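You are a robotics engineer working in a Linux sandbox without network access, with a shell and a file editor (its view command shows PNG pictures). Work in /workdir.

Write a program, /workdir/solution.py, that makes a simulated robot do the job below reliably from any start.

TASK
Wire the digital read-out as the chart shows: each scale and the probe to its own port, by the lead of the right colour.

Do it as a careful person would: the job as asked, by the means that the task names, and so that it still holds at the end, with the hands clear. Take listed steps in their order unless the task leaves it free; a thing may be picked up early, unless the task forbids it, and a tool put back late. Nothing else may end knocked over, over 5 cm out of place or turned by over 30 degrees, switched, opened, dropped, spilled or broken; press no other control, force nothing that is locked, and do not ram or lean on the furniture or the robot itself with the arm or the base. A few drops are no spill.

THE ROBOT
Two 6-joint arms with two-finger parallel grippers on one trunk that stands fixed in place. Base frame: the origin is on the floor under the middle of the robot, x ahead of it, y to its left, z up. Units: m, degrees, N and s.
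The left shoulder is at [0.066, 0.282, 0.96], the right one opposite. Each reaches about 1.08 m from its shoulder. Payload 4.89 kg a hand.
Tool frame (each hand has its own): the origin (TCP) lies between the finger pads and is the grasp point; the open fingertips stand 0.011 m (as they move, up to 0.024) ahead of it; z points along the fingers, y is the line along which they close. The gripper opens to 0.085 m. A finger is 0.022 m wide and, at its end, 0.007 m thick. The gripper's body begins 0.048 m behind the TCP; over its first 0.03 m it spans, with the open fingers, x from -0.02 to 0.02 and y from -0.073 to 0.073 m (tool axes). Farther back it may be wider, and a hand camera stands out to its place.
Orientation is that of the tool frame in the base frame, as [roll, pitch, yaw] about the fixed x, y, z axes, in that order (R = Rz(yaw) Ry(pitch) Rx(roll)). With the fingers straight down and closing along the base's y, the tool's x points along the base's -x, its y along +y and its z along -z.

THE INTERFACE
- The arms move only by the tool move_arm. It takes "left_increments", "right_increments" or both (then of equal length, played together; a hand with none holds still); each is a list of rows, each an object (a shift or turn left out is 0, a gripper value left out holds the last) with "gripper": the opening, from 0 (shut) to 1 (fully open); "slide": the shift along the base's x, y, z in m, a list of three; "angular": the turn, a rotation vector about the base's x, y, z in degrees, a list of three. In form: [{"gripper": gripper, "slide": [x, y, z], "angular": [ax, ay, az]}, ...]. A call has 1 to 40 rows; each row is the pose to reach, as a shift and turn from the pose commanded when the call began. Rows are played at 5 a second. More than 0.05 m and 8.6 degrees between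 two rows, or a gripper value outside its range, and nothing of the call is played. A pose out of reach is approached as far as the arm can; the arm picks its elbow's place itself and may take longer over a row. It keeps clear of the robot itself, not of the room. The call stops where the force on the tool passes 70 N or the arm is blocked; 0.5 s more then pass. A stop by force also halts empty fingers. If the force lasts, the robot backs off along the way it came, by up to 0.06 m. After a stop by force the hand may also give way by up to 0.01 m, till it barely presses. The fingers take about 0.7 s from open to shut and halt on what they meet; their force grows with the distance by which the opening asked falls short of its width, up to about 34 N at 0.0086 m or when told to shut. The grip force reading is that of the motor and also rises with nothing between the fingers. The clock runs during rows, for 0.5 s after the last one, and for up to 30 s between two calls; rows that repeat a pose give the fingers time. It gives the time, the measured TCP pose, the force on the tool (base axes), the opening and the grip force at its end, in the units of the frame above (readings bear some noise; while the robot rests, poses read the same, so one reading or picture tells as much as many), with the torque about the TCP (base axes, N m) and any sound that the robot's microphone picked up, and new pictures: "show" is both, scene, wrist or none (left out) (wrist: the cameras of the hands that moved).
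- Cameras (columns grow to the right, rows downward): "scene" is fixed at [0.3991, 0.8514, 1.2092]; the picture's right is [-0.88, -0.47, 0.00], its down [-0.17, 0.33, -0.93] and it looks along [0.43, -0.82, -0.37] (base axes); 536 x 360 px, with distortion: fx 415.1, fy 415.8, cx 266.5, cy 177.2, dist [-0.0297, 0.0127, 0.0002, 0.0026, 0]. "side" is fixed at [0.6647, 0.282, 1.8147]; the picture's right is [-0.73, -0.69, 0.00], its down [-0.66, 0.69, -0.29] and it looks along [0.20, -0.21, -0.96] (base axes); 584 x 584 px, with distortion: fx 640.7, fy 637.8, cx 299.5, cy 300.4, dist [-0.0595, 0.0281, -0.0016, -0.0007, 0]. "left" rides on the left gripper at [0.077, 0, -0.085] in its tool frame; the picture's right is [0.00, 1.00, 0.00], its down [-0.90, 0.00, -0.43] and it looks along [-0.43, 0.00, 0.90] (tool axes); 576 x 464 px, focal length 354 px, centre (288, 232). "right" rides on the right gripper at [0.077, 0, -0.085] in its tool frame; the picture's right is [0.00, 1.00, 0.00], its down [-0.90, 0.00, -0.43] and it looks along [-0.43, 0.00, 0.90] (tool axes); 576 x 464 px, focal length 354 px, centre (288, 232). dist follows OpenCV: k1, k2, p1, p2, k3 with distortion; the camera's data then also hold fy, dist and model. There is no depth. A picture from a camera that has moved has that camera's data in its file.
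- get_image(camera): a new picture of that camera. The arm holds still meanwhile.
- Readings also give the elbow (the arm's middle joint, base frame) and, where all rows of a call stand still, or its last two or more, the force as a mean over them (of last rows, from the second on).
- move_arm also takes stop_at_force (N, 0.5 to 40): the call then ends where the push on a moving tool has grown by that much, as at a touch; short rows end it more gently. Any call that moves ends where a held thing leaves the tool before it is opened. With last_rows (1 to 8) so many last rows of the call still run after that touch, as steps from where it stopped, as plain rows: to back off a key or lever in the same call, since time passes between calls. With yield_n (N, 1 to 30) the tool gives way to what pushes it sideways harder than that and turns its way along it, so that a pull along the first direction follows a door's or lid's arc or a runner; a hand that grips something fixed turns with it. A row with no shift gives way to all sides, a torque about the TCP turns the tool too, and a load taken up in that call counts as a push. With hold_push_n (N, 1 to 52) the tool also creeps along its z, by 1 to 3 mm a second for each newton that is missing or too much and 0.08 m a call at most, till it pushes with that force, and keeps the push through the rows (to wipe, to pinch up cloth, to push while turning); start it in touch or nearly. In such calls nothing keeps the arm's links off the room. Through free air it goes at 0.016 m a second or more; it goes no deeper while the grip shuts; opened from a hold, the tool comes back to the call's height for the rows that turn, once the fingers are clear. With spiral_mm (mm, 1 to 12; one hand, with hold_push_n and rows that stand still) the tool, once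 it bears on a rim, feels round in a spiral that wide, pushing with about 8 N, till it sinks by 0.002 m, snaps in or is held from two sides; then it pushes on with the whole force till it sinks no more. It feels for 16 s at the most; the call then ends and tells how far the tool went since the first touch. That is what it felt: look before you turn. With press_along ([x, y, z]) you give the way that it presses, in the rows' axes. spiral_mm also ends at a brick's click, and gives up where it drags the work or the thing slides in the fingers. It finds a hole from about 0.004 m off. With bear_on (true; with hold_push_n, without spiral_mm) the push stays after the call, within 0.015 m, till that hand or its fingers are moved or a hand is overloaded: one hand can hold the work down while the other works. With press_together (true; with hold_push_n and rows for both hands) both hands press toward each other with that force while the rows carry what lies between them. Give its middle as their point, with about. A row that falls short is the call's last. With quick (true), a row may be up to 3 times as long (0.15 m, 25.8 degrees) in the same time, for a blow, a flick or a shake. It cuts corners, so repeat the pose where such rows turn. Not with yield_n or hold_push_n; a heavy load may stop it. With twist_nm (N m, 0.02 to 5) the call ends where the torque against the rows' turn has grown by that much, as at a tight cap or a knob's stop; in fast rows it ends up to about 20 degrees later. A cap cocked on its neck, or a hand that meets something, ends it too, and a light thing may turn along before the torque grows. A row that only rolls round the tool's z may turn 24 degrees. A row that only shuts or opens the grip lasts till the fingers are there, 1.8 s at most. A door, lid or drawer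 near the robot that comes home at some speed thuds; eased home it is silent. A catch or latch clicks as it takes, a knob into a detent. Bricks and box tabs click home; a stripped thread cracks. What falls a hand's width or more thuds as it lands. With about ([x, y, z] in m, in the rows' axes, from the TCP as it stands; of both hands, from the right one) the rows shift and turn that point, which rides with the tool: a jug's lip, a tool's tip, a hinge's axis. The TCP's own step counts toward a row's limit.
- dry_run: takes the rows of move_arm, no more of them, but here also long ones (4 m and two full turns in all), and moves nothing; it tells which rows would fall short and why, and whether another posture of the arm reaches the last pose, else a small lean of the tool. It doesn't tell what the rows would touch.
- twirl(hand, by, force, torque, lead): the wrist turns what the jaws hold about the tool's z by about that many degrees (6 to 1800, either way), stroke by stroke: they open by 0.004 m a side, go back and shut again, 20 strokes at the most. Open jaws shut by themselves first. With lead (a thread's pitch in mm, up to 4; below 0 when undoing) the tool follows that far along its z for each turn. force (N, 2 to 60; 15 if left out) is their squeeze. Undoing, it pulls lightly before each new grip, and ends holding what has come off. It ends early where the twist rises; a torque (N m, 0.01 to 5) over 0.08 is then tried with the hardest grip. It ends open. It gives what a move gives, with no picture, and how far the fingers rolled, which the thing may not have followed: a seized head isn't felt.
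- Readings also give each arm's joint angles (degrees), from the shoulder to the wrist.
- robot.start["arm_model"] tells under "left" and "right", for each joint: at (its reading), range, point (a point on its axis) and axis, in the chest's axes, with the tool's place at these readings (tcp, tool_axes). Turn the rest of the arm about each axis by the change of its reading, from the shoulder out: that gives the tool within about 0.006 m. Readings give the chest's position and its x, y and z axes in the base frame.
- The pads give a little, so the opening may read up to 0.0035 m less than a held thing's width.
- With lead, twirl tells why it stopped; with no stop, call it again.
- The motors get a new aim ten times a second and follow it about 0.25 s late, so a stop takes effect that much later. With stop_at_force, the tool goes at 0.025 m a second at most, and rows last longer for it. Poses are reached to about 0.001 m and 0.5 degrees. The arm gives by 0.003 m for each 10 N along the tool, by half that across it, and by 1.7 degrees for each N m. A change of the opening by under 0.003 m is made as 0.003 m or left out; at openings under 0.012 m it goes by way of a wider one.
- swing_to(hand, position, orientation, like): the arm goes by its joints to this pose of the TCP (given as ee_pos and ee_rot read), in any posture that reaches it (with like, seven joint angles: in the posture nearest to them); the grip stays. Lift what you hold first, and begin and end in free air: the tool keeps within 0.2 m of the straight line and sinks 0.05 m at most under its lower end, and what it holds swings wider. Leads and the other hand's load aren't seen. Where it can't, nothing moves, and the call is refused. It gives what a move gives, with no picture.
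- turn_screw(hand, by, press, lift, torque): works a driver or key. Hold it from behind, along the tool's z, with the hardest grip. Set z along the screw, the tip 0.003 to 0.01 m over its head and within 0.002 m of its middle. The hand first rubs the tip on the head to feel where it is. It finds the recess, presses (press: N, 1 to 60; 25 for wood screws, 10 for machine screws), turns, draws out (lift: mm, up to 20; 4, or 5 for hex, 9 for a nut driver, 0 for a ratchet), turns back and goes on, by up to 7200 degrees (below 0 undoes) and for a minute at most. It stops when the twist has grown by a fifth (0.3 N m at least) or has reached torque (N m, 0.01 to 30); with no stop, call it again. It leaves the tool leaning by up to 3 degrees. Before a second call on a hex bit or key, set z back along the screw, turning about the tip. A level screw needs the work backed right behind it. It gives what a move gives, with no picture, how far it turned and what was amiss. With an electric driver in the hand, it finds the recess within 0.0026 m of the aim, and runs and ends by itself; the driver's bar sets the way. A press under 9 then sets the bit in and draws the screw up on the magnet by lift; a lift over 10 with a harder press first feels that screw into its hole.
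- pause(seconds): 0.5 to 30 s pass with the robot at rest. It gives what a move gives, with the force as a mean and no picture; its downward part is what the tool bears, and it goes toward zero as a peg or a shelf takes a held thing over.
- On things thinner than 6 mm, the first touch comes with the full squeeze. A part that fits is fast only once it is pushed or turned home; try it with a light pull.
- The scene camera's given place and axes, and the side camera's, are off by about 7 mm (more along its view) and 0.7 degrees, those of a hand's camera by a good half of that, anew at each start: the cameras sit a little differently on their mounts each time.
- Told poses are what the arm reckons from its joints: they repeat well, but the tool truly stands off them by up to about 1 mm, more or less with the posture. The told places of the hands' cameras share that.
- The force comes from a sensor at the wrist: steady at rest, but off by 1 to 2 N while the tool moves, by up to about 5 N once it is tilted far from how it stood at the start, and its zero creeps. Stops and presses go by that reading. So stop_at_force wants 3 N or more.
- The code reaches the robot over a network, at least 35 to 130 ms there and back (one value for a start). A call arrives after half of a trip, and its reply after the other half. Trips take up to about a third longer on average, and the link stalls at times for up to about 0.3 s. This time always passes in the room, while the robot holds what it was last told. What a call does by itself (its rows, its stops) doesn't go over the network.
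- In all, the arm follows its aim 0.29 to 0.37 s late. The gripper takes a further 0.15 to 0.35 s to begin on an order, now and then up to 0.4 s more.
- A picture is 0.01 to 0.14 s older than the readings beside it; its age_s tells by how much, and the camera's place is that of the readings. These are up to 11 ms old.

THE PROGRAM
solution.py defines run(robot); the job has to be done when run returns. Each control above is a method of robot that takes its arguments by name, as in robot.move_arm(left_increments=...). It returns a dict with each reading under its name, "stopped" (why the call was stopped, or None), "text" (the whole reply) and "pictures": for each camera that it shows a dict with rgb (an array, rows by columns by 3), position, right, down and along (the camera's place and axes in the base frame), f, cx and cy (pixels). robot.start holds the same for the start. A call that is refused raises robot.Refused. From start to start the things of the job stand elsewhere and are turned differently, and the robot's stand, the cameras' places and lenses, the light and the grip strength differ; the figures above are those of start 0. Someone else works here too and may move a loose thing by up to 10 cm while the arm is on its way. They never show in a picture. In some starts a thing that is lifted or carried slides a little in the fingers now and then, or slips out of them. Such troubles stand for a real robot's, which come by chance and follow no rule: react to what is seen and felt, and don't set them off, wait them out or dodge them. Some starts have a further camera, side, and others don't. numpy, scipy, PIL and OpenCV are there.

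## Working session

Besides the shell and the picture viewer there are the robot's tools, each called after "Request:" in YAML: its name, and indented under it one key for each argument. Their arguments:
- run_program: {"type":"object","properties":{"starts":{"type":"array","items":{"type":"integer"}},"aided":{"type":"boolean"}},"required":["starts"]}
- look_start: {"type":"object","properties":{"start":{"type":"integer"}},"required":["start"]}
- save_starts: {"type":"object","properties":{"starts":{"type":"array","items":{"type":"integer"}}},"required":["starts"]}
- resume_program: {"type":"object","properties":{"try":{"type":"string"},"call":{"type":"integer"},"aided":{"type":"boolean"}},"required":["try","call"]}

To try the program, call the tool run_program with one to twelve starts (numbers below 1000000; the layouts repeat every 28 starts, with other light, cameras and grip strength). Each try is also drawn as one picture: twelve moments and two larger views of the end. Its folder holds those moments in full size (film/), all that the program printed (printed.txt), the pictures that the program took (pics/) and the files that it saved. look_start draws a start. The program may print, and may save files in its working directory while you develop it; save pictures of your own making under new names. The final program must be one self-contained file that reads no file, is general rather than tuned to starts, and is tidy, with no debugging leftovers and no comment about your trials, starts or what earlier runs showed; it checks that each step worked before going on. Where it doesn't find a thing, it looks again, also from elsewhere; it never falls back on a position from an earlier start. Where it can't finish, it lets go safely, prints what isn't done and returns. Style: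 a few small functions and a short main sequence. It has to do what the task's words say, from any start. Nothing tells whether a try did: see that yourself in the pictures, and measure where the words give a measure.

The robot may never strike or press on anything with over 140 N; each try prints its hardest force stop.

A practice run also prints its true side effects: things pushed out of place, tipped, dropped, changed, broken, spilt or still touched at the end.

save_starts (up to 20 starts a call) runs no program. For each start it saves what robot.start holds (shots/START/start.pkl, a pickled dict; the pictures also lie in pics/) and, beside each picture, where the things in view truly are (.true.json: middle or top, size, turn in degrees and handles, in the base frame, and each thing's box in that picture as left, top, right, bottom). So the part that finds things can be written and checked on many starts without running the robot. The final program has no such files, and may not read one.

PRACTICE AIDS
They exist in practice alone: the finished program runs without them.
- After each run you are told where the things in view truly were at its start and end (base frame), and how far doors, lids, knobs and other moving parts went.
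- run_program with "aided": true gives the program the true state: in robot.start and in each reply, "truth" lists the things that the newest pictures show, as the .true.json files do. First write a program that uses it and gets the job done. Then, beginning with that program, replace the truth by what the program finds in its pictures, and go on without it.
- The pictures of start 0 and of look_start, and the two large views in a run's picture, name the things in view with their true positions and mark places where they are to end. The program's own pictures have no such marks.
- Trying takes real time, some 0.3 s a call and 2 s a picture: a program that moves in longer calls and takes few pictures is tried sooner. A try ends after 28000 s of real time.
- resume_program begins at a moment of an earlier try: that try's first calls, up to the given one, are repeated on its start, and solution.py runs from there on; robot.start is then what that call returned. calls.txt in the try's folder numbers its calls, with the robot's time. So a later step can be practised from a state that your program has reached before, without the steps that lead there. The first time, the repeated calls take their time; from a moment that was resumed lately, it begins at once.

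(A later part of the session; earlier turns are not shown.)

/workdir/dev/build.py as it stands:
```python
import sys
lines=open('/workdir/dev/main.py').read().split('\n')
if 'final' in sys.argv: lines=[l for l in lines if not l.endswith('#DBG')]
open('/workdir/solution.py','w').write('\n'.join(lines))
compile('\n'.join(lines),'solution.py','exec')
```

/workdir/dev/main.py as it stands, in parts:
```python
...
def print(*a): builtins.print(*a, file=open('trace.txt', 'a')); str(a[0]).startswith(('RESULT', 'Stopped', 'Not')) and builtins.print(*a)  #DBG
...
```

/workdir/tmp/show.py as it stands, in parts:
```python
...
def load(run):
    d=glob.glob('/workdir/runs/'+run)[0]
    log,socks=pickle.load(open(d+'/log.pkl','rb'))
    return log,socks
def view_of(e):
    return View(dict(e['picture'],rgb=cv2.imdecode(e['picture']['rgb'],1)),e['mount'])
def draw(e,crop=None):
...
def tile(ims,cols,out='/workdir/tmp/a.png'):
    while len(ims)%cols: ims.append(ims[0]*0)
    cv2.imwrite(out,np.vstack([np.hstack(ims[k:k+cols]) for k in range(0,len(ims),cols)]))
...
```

View /workdir/tmp/a.png

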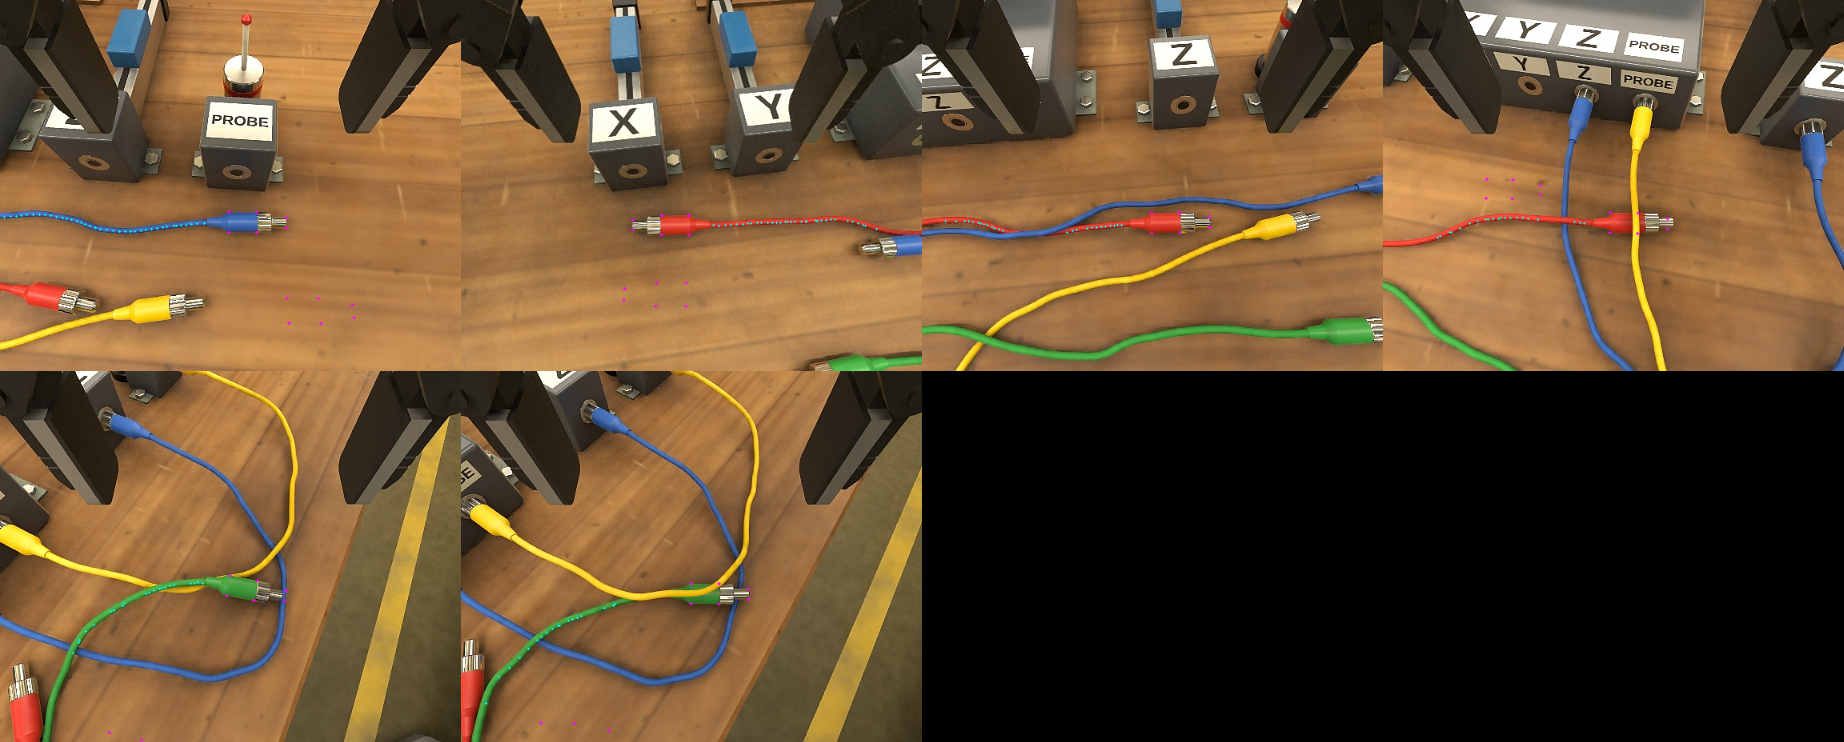

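```bash
cd /workdir && python dev/build.py
```

```text
(no output)
```

Request:
run_program:
  starts: [1,2,3,4,5,6,7,8]
  aided: true

```text
start 1: the program ran to its end; ended at 769 s after 363 calls; force stops 0; side effects: none; picture: runs/011_start1/film.png
truly, at the start (base frame, m): red lead middle [0.775, 0.029, 0.743]; red plug middle [0.804, 0.287, 0.748], turned 173.0 degrees; red plug middle [0.746, -0.228, 0.748], turned -6.0 degrees; green lead middle [0.678, -0.074, 0.748]; green plug middle [0.687, 0.184, 0.748], turned -178.0 degrees; green plug middle [0.661, -0.333, 0.748], turned -3.0 degrees; blue lead middle [0.796, -0.103, 0.743]; blue plug middle [0.779, 0.156, 0.748], turned -166.0 degrees; blue plug middle [0.813, -0.361, 0.748], turned 4.0 degrees; yellow lead middle [0.666, -0.061, 0.743]; yellow plug middle [0.616, 0.185, 0.748], turned -4.0 degrees; yellow plug middle [0.747, -0.303, 0.748], turned 12.0 degrees
truly, at the end (base frame, m): red lead middle [0.753, 0.118, 0.763]; red plug middle [0.83, 0.304, 0.774], turned 91.0 degrees; red plug middle [0.83, 0.057, 0.774], turned 91.0 degrees; green lead middle [0.704, 0.072, 0.755]; green plug middle [0.83, 0.195, 0.774], turned -90.0 degrees; green plug middle [0.829, 0.005, 0.774], turned -92.0 degrees; blue lead middle [0.707, -0.126, 0.754]; blue plug middle [0.83, -0.045, 0.774], turned 89.0 degrees; blue plug middle [0.83, -0.235, 0.774], turned 94.0 degrees; yellow lead middle [0.758, -0.155, 0.765]; yellow plug middle [0.83, -0.098, 0.774], turned -82.0 degrees; yellow plug middle [0.83, -0.344, 0.774], turned 94.0 degrees
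RESULT 8 rounds 12 t 765.2

start 2: the program ran to its end; ended at 710 s after 328 calls; force stops 0; side effects: none; picture: runs/011_start2/film.png
truly, at the start (base frame, m): red lead middle [0.753, 0.034, 0.744]; red plug middle [0.773, 0.292, 0.748], turned 177.0 degrees; red plug middle [0.73, -0.224, 0.748], turned -3.0 degrees; green lead middle [0.637, 0.041, 0.743]; green plug middle [0.635, 0.3, 0.748], turned 1.0 degrees; green plug middle [0.639, -0.218, 0.748], turned 180.0 degrees; blue lead middle [0.797, -0.038, 0.743]; blue plug middle [0.787, 0.22, 0.748], turned 2.0 degrees; blue plug middle [0.818, -0.296, 0.748], turned 3.0 degrees; yellow lead middle [0.757, -0.133, 0.743]; yellow plug middle [0.727, 0.124, 0.748], turned 179.0 degrees; yellow plug middle [0.795, -0.388, 0.748], turned 7.0 degrees
truly, at the end (base frame, m): red lead middle [0.756, 0.115, 0.759]; red plug middle [0.83, 0.304, 0.774], turned -88.0 degrees; red plug middle [0.83, 0.057, 0.774], turned 90.0 degrees; green lead middle [0.694, 0.1, 0.754]; green plug middle [0.83, 0.195, 0.774], turned -88.0 degrees; green plug middle [0.83, 0.006, 0.774], turned 102.0 degrees; blue lead middle [0.733, -0.11, 0.764]; blue plug middle [0.83, -0.046, 0.774], turned 95.0 degrees; blue plug middle [0.83, -0.235, 0.774], turned -90.0 degrees; yellow lead middle [0.758, -0.155, 0.763]; yellow plug middle [0.83, -0.098, 0.774], turned -87.0 degrees; yellow plug middle [0.83, -0.345, 0.774], turned -90.0 degrees
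RESULT 8 rounds 10 t 706.1

start 3: the program ran to its end; ended at 1709 s after 970 calls; force stops 0; side effects: none; picture: runs/011_start3/film.png
truly, at the start (base frame, m): red lead middle [0.784, 0.132, 0.743]; red plug middle [0.792, 0.391, 0.748], turned 178.0 degrees; red plug middle [0.776, -0.127, 0.748], turned -2.0 degrees; green lead middle [0.662, -0.006, 0.743]; green plug middle [0.669, 0.253, 0.748], turned -1.0 degrees; green plug middle [0.655, -0.264, 0.748], turned 177.0 degrees; blue lead middle [0.816, -0.129, 0.743]; blue plug middle [0.817, 0.13, 0.748], turned 180.0 degrees; blue plug middle [0.814, -0.388, 0.748], turned 0.0 degrees; yellow lead middle [0.722, -0.09, 0.743]; yellow plug middle [0.692, 0.168, 0.748], turned -173.0 degrees; yellow plug middle [0.752, -0.347, 0.748], turned 7.0 degrees
truly, at the end (base frame, m): red lead middle [0.76, 0.113, 0.764]; red plug middle [0.83, 0.304, 0.774], turned -86.0 degrees; red plug middle [0.83, 0.057, 0.774], turned 123.0 degrees; green lead middle [0.645, -0.032, 0.714]; green plug middle [0.573, -0.034, 0.528], turned -100.0 degrees; green plug middle [0.83, 0.006, 0.774], turned 177.0 degrees; blue lead middle [0.768, -0.089, 0.765]; blue plug middle [0.83, -0.046, 0.774], turned -90.0 degrees; blue plug middle [0.83, -0.235, 0.774], turned 89.0 degrees; yellow lead middle [0.763, -0.156, 0.762]; yellow plug middle [0.83, -0.097, 0.774], turned -93.0 degrees; yellow plug middle [0.83, -0.344, 0.774], turned 89.0 degrees
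RESULT 7 rounds 13 t 1705.7

start 4: the program ran to its end; ended at 765 s after 365 calls; force stops 0; side effects: none; picture: runs/011_start4/film.png
truly, at the start (base frame, m): red lead middle [0.79, -0.075, 0.743]; red plug middle [0.764, 0.182, 0.748], turned -174.0 degrees; red plug middle [0.817, -0.333, 0.748], turned 6.0 degrees; green lead middle [0.699, -0.032, 0.743]; green plug middle [0.685, 0.227, 0.748], turned 3.0 degrees; green plug middle [0.713, -0.291, 0.748], turned -178.0 degrees; blue lead middle [0.843, -0.141, 0.743]; blue plug middle [0.831, 0.118, 0.748], turned -177.0 degrees; blue plug middle [0.855, -0.4, 0.748], turned 3.0 degrees; yellow lead middle [0.776, -0.167, 0.743]; yellow plug middle [0.758, 0.092, 0.748], turned -176.0 degrees; yellow plug middle [0.793, -0.425, 0.748], turned 4.0 degrees
truly, at the end (base frame, m): red lead middle [0.811, 0.015, 0.761]; red plug middle [0.88, 0.204, 0.774], turned -87.0 degrees; red plug middle [0.88, -0.042, 0.774], turned 82.0 degrees; green lead middle [0.767, -0.043, 0.758]; green plug middle [0.88, 0.095, 0.774], turned -85.0 degrees; green plug middle [0.88, -0.094, 0.774], turned 160.0 degrees; blue lead middle [0.807, -0.187, 0.762]; blue plug middle [0.88, -0.146, 0.774], turned 88.0 degrees; blue plug middle [0.88, -0.335, 0.774], turned 87.0 degrees; yellow lead middle [0.806, -0.255, 0.763]; yellow plug middle [0.88, -0.197, 0.774], turned -92.0 degrees; yellow plug middle [0.88, -0.444, 0.774], turned 90.0 degrees
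RESULT 8 rounds 12 t 761.5

start 5: the program ran to its end; ended at 680 s after 327 calls; force stops 0; side effects: none; picture: runs/011_start5/film.png
truly, at the start (base frame, m): red lead middle [0.749, 0.056, 0.744]; red plug middle [0.749, 0.314, 0.748], turned -172.0 degrees; red plug middle [0.721, -0.201, 0.748], turned -5.0 degrees; green lead middle [0.631, -0.056, 0.743]; green plug middle [0.643, 0.202, 0.748], turned -2.0 degrees; green plug middle [0.619, -0.315, 0.748], turned 176.0 degrees; blue lead middle [0.783, -0.036, 0.743]; blue plug middle [0.798, 0.222, 0.748], turned 177.0 degrees; blue plug middle [0.769, -0.295, 0.748], turned -2.0 degrees; yellow lead middle [0.765, -0.178, 0.744]; yellow plug middle [0.713, 0.074, 0.748], turned -176.0 degrees; yellow plug middle [0.824, -0.429, 0.748], turned 6.0 degrees
truly, at the end (base frame, m): red lead middle [0.759, 0.119, 0.759]; red plug middle [0.83, 0.304, 0.774], turned 91.0 degrees; red plug middle [0.83, 0.058, 0.774], turned -86.0 degrees; green lead middle [0.694, 0.105, 0.754]; green plug middle [0.83, 0.195, 0.774], turned -94.0 degrees; green plug middle [0.83, 0.006, 0.774], turned 111.0 degrees; blue lead middle [0.739, -0.094, 0.761]; blue plug middle [0.83, -0.046, 0.774], turned -91.0 degrees; blue plug middle [0.83, -0.235, 0.774], turned -90.0 degrees; yellow lead middle [0.76, -0.155, 0.764]; yellow plug middle [0.83, -0.097, 0.774], turned 88.0 degrees; yellow plug middle [0.83, -0.344, 0.774], turned -92.0 degrees
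RESULT 8 rounds 10 t 676.8

start 6: the program ran to its end; ended at 1717 s after 1007 calls; force stops 0; side effects: none; picture: runs/011_start6/film.png
truly, at the start (base frame, m): red lead middle [0.765, 0.024, 0.745]; red plug middle [0.732, 0.276, 0.748], turned -4.0 degrees; red plug middle [0.816, -0.227, 0.748], turned -175.0 degrees; green lead middle [0.622, -0.035, 0.743]; green plug middle [0.632, 0.224, 0.748], turned -2.0 degrees; green plug middle [0.612, -0.294, 0.748], turned 177.0 degrees; blue lead middle [0.783, -0.052, 0.747]; blue plug middle [0.801, 0.203, 0.748], turned 170.0 degrees; blue plug middle [0.861, -0.285, 0.75], turned 5.0 degrees; yellow lead middle [0.7, -0.177, 0.744]; yellow plug middle [0.744, 0.072, 0.753], turned -177.0 degrees; yellow plug middle [0.744, -0.427, 0.748], turned 18.0 degrees
truly, at the end (base frame, m): red lead middle [0.759, 0.122, 0.763]; red plug middle [0.83, 0.305, 0.774], turned -89.0 degrees; red plug middle [0.83, 0.058, 0.774], turned 90.0 degrees; green lead middle [0.636, -0.081, 0.714]; green plug middle [0.543, -0.115, 0.532], turned -52.0 degrees; green plug middle [0.83, 0.006, 0.774], turned 106.0 degrees; blue lead middle [0.777, -0.098, 0.757]; blue plug middle [0.83, -0.046, 0.774], turned -92.0 degrees; blue plug middle [0.83, -0.235, 0.774], turned -90.0 degrees; yellow lead middle [0.711, -0.19, 0.757]; yellow plug middle [0.83, -0.098, 0.774], turned -90.0 degrees; yellow plug middle [0.83, -0.345, 0.774], turned -93.0 degrees
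RESULT 7 rounds 14 t 1713.5

start 7: the program ran to its end; ended at 675 s after 327 calls; force stops 0; side effects: none; picture: runs/011_start7/film.png
truly, at the start (base frame, m): red lead middle [0.761, 0.097, 0.743]; red plug middle [0.755, 0.356, 0.748], turned -179.0 degrees; red plug middle [0.766, -0.162, 0.748], turned 1.0 degrees; green lead middle [0.676, -0.006, 0.745]; green plug middle [0.705, 0.247, 0.748], turned -171.0 degrees; green plug middle [0.632, -0.26, 0.748], turned -4.0 degrees; blue lead middle [0.799, -0.044, 0.743]; blue plug middle [0.8, 0.215, 0.748], turned 180.0 degrees; blue plug middle [0.798, -0.303, 0.748], turned 0.0 degrees; yellow lead middle [0.681, -0.008, 0.743]; yellow plug middle [0.646, 0.248, 0.748], turned -173.0 degrees; yellow plug middle [0.717, -0.264, 0.748], turned 8.0 degrees
truly, at the end (base frame, m): red lead middle [0.7, 0.18, 0.755]; red plug middle [0.83, 0.305, 0.774], turned -82.0 degrees; red plug middle [0.83, 0.058, 0.774], turned 95.0 degrees; green lead middle [0.694, 0.099, 0.756]; green plug middle [0.83, 0.195, 0.774], turned -87.0 degrees; green plug middle [0.83, 0.006, 0.774], turned -92.0 degrees; blue lead middle [0.735, -0.098, 0.761]; blue plug middle [0.83, -0.046, 0.774], turned -95.0 degrees; blue plug middle [0.83, -0.235, 0.774], turned 90.0 degrees; yellow lead middle [0.7, -0.219, 0.755]; yellow plug middle [0.83, -0.098, 0.774], turned 94.0 degrees; yellow plug middle [0.83, -0.345, 0.774], turned -91.0 degrees
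RESULT 8 rounds 10 t 671.0

start 8: the program ran to its end; ended at 99 s after 68 calls; force stops 0; side effects: none; picture: runs/011_start8/film.png
truly, at the start (base frame, m): red lead middle [0.754, 0.034, 0.743]; red plug middle [0.751, 0.293, 0.748], turned -180.0 degrees; red plug middle [0.756, -0.225, 0.748], turned 1.0 degrees; green lead middle [0.701, 0.078, 0.744]; green plug middle [0.704, 0.336, 0.748], turned 177.0 degrees; green plug middle [0.687, -0.179, 0.748], turned -14.0 degrees; blue lead middle [0.796, -0.114, 0.743]; blue plug middle [0.802, 0.145, 0.748], turned 179.0 degrees; blue plug middle [0.79, -0.373, 0.748], turned -1.0 degrees; yellow lead middle [0.678, -0.044, 0.743]; yellow plug middle [0.639, 0.207, 0.748], turned -156.0 degrees; yellow plug middle [0.66, -0.301, 0.748], turned -5.0 degrees
truly, at the end (base frame, m): red lead middle [0.754, 0.034, 0.743]; red plug middle [0.751, 0.293, 0.748], turned -180.0 degrees; red plug middle [0.756, -0.225, 0.748], turned 1.0 degrees; green lead middle [0.701, 0.078, 0.744]; green plug middle [0.704, 0.336, 0.748], turned 177.0 degrees; green plug middle [0.687, -0.179, 0.748], turned -14.0 degrees; blue lead middle [0.796, -0.114, 0.743]; blue plug middle [0.802, 0.145, 0.748], turned 179.0 degrees; blue plug middle [0.79, -0.373, 0.748], turned -1.0 degrees; yellow lead middle [0.678, -0.044, 0.743]; yellow plug middle [0.639, 0.207, 0.748], turned -156.0 degrees; yellow plug middle [0.66, -0.301, 0.748], turned -5.0 degrees
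Stopped: the chart could not be read
RESULT None rounds 0 t 95.5
```

```bash
cd /workdir && cat > tmp/brief.sh <<'EOF'
#!/bin/bash
# one line per round
for d in "$@"; do echo "== $d"; python - "$d" <<'PY'
import sys,re
out=''
for l in open('/workdir/runs/'+sys.argv[1]+'/trace.txt'):
    l=l.strip()
    if l.startswith('job'): w=l.split(); out+='\n%s %s>%s'%(w[1][0],w[2],w[4])
    elif l.startswith('close'): out+=' '+l.split()[1]
    elif l.startswith('tug at'): out+=' TUG'+re.sub(r'\s+',' ',l[6:]).replace(' mm,','').replace(', by','')
    elif l.startswith('in hand'): out+=' h%s'%l.split()[3]+('' if float(l.split()[2])>0.7 else '(%s%s)'%(l.split()[2],l.split()[4]))
    elif l.startswith('push'): out+=' p%s'%l.split()[3]+('!' if 'NOSTOP' in l else '')
    elif l.startswith('seat') : out+=' s%s'%l.replace('[',' ').split()[4] if len(out.split('\n')[-1])<230 else ''
    elif l.startswith('refit'):
        p=float(l.split('pitch')[1].split()[0]); out+=' tilt%.0f'%p if abs(p)>5 else ''
    elif l.startswith('~'): out+=' ~%s'%l.split()[1]
    elif l.startswith('gripped'): out+=' w'+l.split()[1] if abs(float(l.split()[1])-16)>0.6 else ''
    elif l.startswith('survey #'): out+=' (%d seen)'%(l.count('(')+len(re.findall(r'#\d+ #\d+ (\d*)',l)[0])) if l.count('(')+len(re.findall(r'#\d+ #\d+ (\d*)',l)[0])<8 and len(out.split('\n')[-1])<200 else ''
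    elif 'mount' not in l and len(out.split('\n')[-1])<230: out+=' '+l[:46]
print(out.strip())
PY
done
EOF
chmod +x tmp/brief.sh; tmp/brief.sh 011_start{1,2,3,4,5,6,7} | cut -c1-200; python tmp/show.py 011_start8 3 1 chart; cp tmp/a.png tmp/b.png; python tmp/show.py 011_start3 6 0.55 survey n=0-330
```

```text
== 011_start1
l y(-228,196,86)>5 #72 h-1.2 h-1.5 p4.9 p-0.9! ~87 s-0.6
r r(-95,-199,-96)>2 #97 h-0.4 h-0.5 p5.5 p0.0 s-0.2
r g(-206,-303,-92)>3 #122 h-0.6 h-0.3 p5.3 p0.3 s0.6
l b(-66,166,93)>4 #147 TUG 7 roll 20 [-39. 7.] 0.0
l b(-109,176,104)>4 #164 TUG 16 roll 10 [ 17. -75.] 0.0
l b(-93,106,94)>4 #181 tilt-10 w15.1 h0.1 h-0.3 p3.5 p-0.8 s0.2
l g(-181,334,67)>1 #206 h-1.0 h-1.8 p4.5 p-0.4 s-0.5
l r(-34,290,62)>0 #231 TUG 0 roll 0 [-59. 4.] 0.0
l r(-94,295,58)>0 #248 h-1.6 h-1.9 p6.2 p-0.1 s0.3
r y(-143,-234,-64)>7 #273 h0.1 h-0.3 p6.1 p0.7 s-0.2
r b(-33,-309,-60)>6 #298 TUG 156 roll 0 [-72. -17.] 0.0 w4.0 ~304
r b(-64,-377,-63)>6 #315 h-0.6 h-0.5 p3.7 p-0.9 s-0.1 s0.4 s-0.6 s0.2 s0.4 s-0.1 s-0.2 s0.1 s-0. RESULT 8 rounds 12 t 765.2
== 011_start2
l y(-117,135,91)>5 #70 h-0.5 h0.3 p4.5 p-1.1! ~85 s0.1
r g(-204,-189,-90)>3 #95 h0.1 h-0.5 p6.3 p4.0 p-2.6! ~111 s-0.5
r r(-111,-194,-96)>2 #121 h0.1 h0.2 p5.6 p0.3 s0.2
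l b(-57,230,89)>4 #146 TUG 64 roll 0 [-73. -34.] 0.0 w3.8
l b(-127,198,85)>4 #163 h-0.4 h-1.1 p6.4 p0.2 s0.4
l g(-210,359,74)>1 #188 h-0.5 h-1.5 p4.8 p-0.6 s-0.6
l r(-77,338,92)>0 #213 h-1.2 h-1.4 p4.0 p-0.6 s-0.2
r b(-26,-301,-80)>6 #238 TUG 32 roll 0 [-103. -28.] 0.0 w3.2
r b(-130,-343,-89)>6 #255 h0.6 h0.5 p4.8 p0.2 s-0.2
r y(-78,-308,-67)>7 #280 h0.4 h-0.1 p5.5 p0.5 s-0.2 s-0.1 s-0.7 s0.1 s-0.5 s0.5 s0.2 s-0.1 s-0.5 RESULT 8 rounds 10 t 706.1
== 011_start3
r r(-66,-97,-91)>2 #70 h-1.9 h-2.7 p5.8 p1.0 s0.5
r g(-187,-236,-92)>3 #95 h-1.5 h-2.5 p4.5 p0.1! ~110 s-0.5
l b(-26,140,89)>4 #120 TUG 0 roll 0 [-66. 10.] 0.0
l b(-94,150,91)>4 #137 tilt-18 TUG 0 roll 0 [ 5. 36.] 0.0
l y(-147,178,97)>5 #156 TUG 7 roll 20 [ -28. -160.] 0.0
r y(-210,10,134)>5 #173 h-1.0 h-2.3 p4.4 p0.5 s-0.3 (7 seen)
l b(-98,185,98)>4 #202 h-0.8 h-1.9(0.63#213) p6.6 p0.9 s-0. (7 seen) (7 seen) (7 seen)
l r(-167,272,68)>0 #235 h-1.4 h-1.8 p6.0 p0.6 s-0.1 (7 seen) (7 seen) (7 seen)
r b(-52,-279,-96)>6 #268 h-1.8 h-2.1 p6.0 p0.5 s0.
r y(-85,-308,-102)>7 #293 h-2.3 h-2.1 p3.8 p-1.6! ~308 s-0.9
r g(-142,41,123)>1 #318 TUG 11 roll 20 [-10. 80.] 0.0 w3.6 PICK FAILED #323
r g(-141,42,122)>1 #332 TUG 11 roll 20 [-7. 76.] 0.0 w3.6 PICK FAILED #337
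r g(-142,43,122)>1 #346 TUG 77 roll 0 [-7. 74.] 0.0 w3.2 (7 seen) (7 seen) (7 seen) s0.4 s0. s0.8 s-0. s0.4 s-0.3 s0.1 s-1.1 (7 seen) (7 seen) (7 seen) s0.2 s0. s0.8 s0. s0.2 s-0.3 s-0. s-1. (7 seen) 
== 011_start4
r g(-180,-161,-87)>3 #70 h-0.4 h-0.1 p4.3 p-0.6 s-0.4
r r(-76,-203,-83)>2 #95 h-0.7 ~103 BACK ~105
r r(-75,-204,-83)>2 #114 h-0.8 ~122 BACK ~124
l y(-134,202,93)>5 #133 TUG 7 roll 20 [-30. -29.] 0.0
r y(-164,175,93)>5 #150 h-0.4 h-1.5 p5.5 p0.4 s-0.4
l b(-61,228,91)>4 #175 TUG 0 roll 0 [-103. -54.] 0.0
r b(-165,176,96)>4 #192 h-1.1 h-1.3 p2.9 p-0.7 s-0.5
r r(-73,-204,-82)>2 #217 h-0.7 h0.1 p4.7 p-1.1 s-0.3
l g(-222,302,82)>1 #242 h-0.8 h-2.3 p6.7 p0.6 s-0.4
l r(-130,294,109)>0 #267 h-1.4 h-1.2 p5.9 p-0.3 s0.
r y(-147,-259,-70)>7 #292 h-0.7 h-0.1 p4.6 p-0.5 s-0.5
r b(-40,-275,-100)>6 #317 h-0.1 h0.6 p5.6 p-0.5 s-0.2 s-0.1 s-0.5 s-0.3 s-0.4 s-0.5 s-0.4 s-0.2 s-0.4 RESULT 8 rounds 12 t 761.5
== 011_start5
r y(-129,84,94)>5 #70 h-0.6 h-0.3 p5.3 p-0.0 s-0.6
r g(-225,-286,-93)>3 #95 h-1.1 h-1.6 p3.9 p-1.0 s-0.
r r(-123,-174,-100)>2 #120 TUG 8 roll 0 [-54. -0.] 0.0
r r(-176,-178,-115)>2 #137 h-1.4 h-0.9 p4.5 p-1.7! ~152 s0.1
l b(-45,232,86)>4 #162 TUG 7 roll 20 [-95. -34.] 0.0
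l b(-144,208,89)>4 #179 h-0.5 h0.1 p5.5 p-0.8 s-0.3
l g(-195,297,51)>1 #204 h-0.0 h-0.4 p6.2 p-0.2 s-0.1
r b(-120,-280,-115)>6 #229 h-0.2 h0.4 p3.2 p-1.8! ~244 s-0.3
l r(-86,296,89)>0 #254 h-0.1 h-0.7 p6.1 p-0.0 s0.2
r y(-62,-284,-61)>7 #279 h-0.1 h-1.5 p4.2 p1.1 s-0.3 s0.3 s-0.1 s0.4 s-0. s-0.5 s-0.6 s-0.6 s-0.5 RESULT 8 rounds 10 t 676.8
== 011_start6
r g(-231,-264,-93)>3 #70 h-1.0 h-1.6 p4.0 p-0.4 s-0.8
r y(-102,82,68)>5 #95 TUG 7 roll 20 [-64. 8.] 0.0
l y(-168,94,71)>5 #112 h-0.8 h-0.9 p3.1 p-0.3! ~127 s-0.1 (7 seen) (7 seen) (7 seen)
r r(-27,-196,-84)>2 #145 TUG 32 roll 0 [-76. 35.] 0.0 w3.2 (7 seen) (7 seen) (7 seen)
r r(-101,-165,-86)>2 #170 tilt-8 TUG 8 roll 0 [-75. 27.] 0.0 (7 seen) (7 seen) (7 seen)
l b(-46,194,78)>4 #197 NO TUG GRASP (7 seen) (7 seen) (7 seen)
l b(-47,194,78)>4 #212 NO TUG GRASP (7 seen) (7 seen) (7 seen)
r r(-176,-149,-108)>2 #227 tilt-6 h0.1 h0.3 p5.4 p-0.1 s-0.6 (7 seen) (7 seen) (7 seen)
l b(-46,194,77)>4 #260 TUG 18 roll -20 [-70. -33.] 0.0 (7 seen) (7 seen) (7 seen)
l b(-168,145,121)>4 #285 tilt-15 TUG 3 roll -10 [ 3. -43.] 0.0 (7 seen) (7 seen) (7 seen)
l b(-168,103,127)>4 #312 tilt-13 h0.3 h1.1 p3.6 p-1.2 s-0.4 (7 seen) (7 seen) (7 seen)
r b(-88,-298,-107)>6 #345 h-1.7 h-1.5 p4.5 p-0.6 s-0.6 (7 seen) (7 seen) (7 seen)
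l r(-110,310,109)>0 #378 h-0.3 h0.0 p4.8 p-0.5 s-0.3 (7 seen) (7 seen) (7 seen)
r y(-129,-345,-58)>7 #411 h-1.2 h-2.0 p5.8 p0.0 s-0.7 (7 seen) (7 seen) (7 seen) s-0.6 s0. s-0.7 s-0.2 s-0.5 s-0.2 s-0.5 s-1. (7 seen) (7 seen) (7 seen) s-0.3 s0. s-0.5 s-0.3 s-0.4 s-0.3 s-0.4 s-1. (7
== 011_start7
r r(-76,-133,-88)>2 #70 h-1.5 h-0.8 p5.1 p-0.8 s0.
r g(-212,-231,-99)>3 #95 h-1.4 h-1.5 p4.6 p-0.7 s-0.2
l y(-199,259,89)>5 #120 TUG 7 roll 20 [ 82. -50.] 0.0
l y(-115,214,79)>5 #137 h-0.4 h0.4 p4.7 p-1.7 s-0.9
l b(-43,225,88)>4 #162 TUG 7 roll 20 [-49. -40.] 0.0
l b(-92,186,90)>4 #179 tilt-12 w15.3 h0.2 h0.0 p4.1 p-0.6 s0.3
r b(-67,-296,-98)>6 #204 h-1.5 h-1.5 p4.5 p-0.8 s-0.9
r y(-118,-309,-33)>7 #229 h-1.1 h-2.3 p4.6 p-0.9 s-1.3
l g(-195,373,78)>1 #254 h-1.1 h-1.1 p5.9 p-0.4 s-0.4
l r(-72,447,54)>0 #279 h-1.1 h-1.2 p6.3 p-0.5 s0.1 s-0.1 s-0.4 s-0. s-0.3 s0.3 s-0.3 s-0.7 s-1.3 RESULT 8 rounds 10 t 671.0
3
34
```

View /workdir/tmp/b.png

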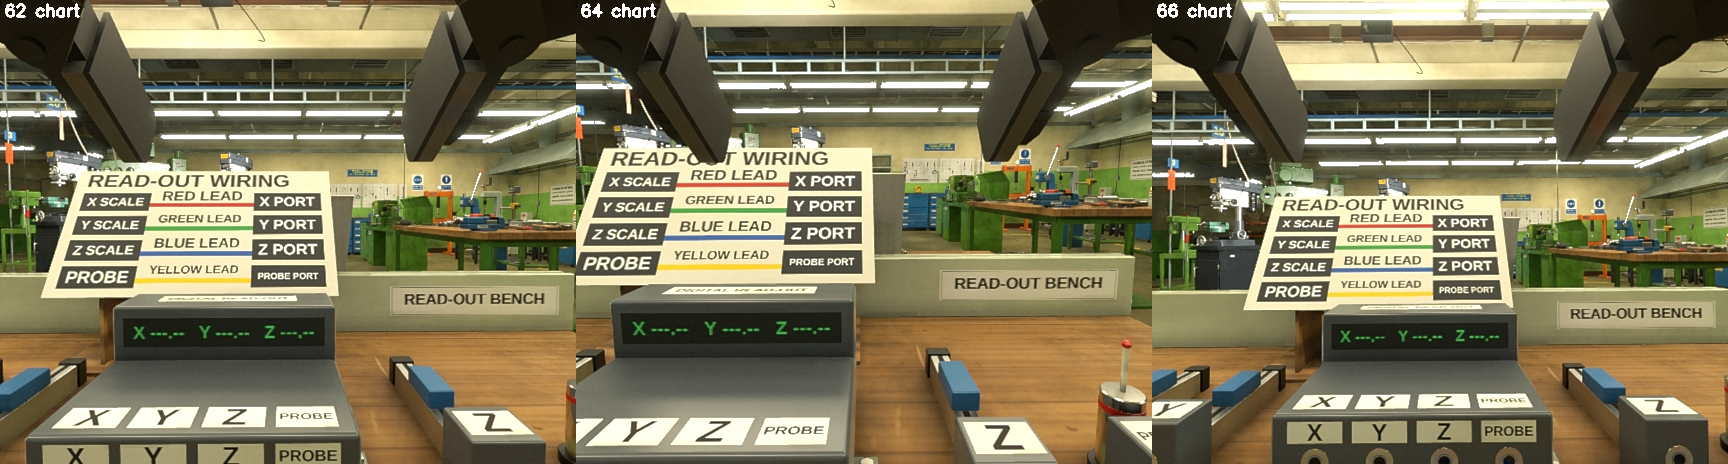

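View /workdir/tmp/a.png

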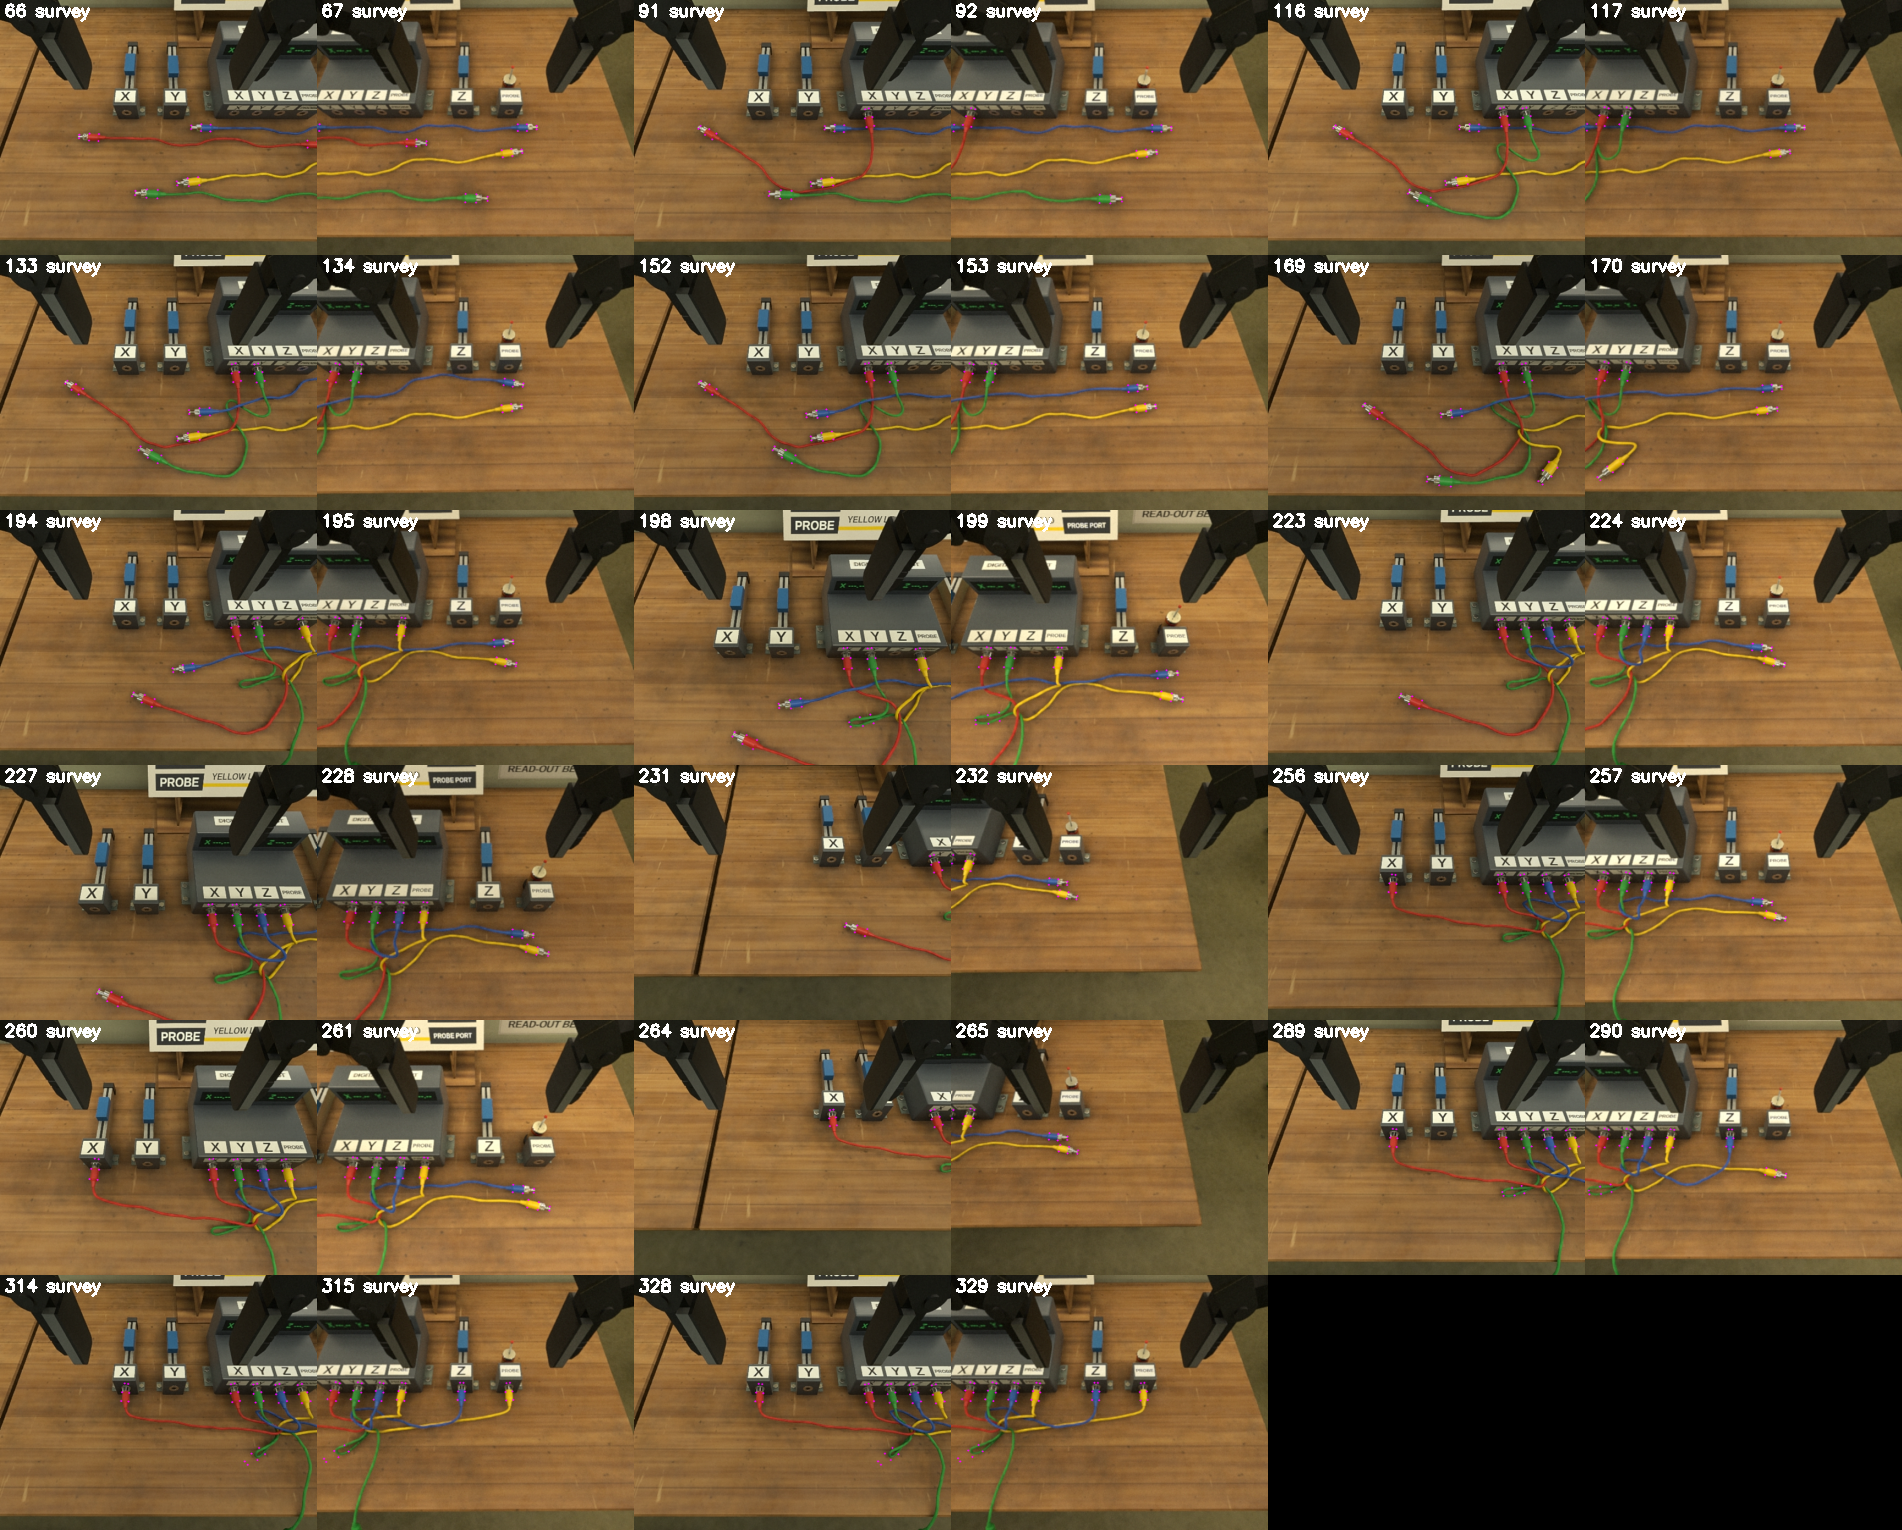

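```bash
cd /workdir && grep "~ 10[35]\|~ 12[24]" runs/011_start4/trace.txt | cut -c1-200; cat > tmp/t7.py <<'EOF'
import sys; sys.path.insert(0,'/workdir/tmp')
from show import *
log,_=load('011_start8'); v=view_of(log[0])
m=np.dstack([v.masks['blue'],v.masks['yellow']+v.masks['green'],v.masks['yellow']+v.masks['red']])[::-1,::-1]
print(v.rgb[::-1,::-1][274:288,200])
ims=[np.uint8(np.clip(m,0,1)*255)]
log,_=load('011_start4')
ims+=[draw(e) for e in log if e['picture']['n'] in (91,92,95,110,111)]
tile(ims,3)
EOF
python tmp/t7.py
```

```text
   ~ 103 right [ 0.816 -0.318  0.849 -1.467  0.261 -0.001] [ 0.816 -0.318  0.799 -1.468  0.26  -0.002] [-0.3, 0.5, -1.7] stopped in row 3 (right hand): the held thing left the tool; the commanded pose
   ~ 105 right [ 0.816 -0.318  0.769 -1.468  0.26  -0.002] [ 0.817 -0.318  0.781 -1.468  0.26  -0.002] [0.2, 0.3, 0.3] stopped in row 16 (right hand): the force on the tool changed by as much as was a
   ~ 122 right [ 0.817 -0.319  0.849 -1.453  0.261  0.   ] [ 0.817 -0.319  0.798 -1.452  0.26   0.002] [-0.6, 0.4, -1.4] stopped in row 3 (right hand): the held thing left the tool; the commanded pose
   ~ 124 right [ 0.817 -0.319  0.769 -1.452  0.26   0.002] [ 0.817 -0.318  0.782 -1.452  0.26   0.002] [-0.5, 1.5, 0.5] stopped in row 16 (right hand): the force on the tool changed by as much as was 
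[[255. 240. 197.]
 [254. 240. 197.]
 [255. 241. 193.]
 [255. 243. 171.]
 [249. 220. 104.]
 [248. 212.  57.]
 [253. 216.  46.]
 [249. 213.  58.]
 [249. 219. 104.]
 [255. 243. 171.]
 [254. 240. 190.]
 [248. 236. 191.]
 [250. 237. 191.]
 [250. 236. 190.]]
```

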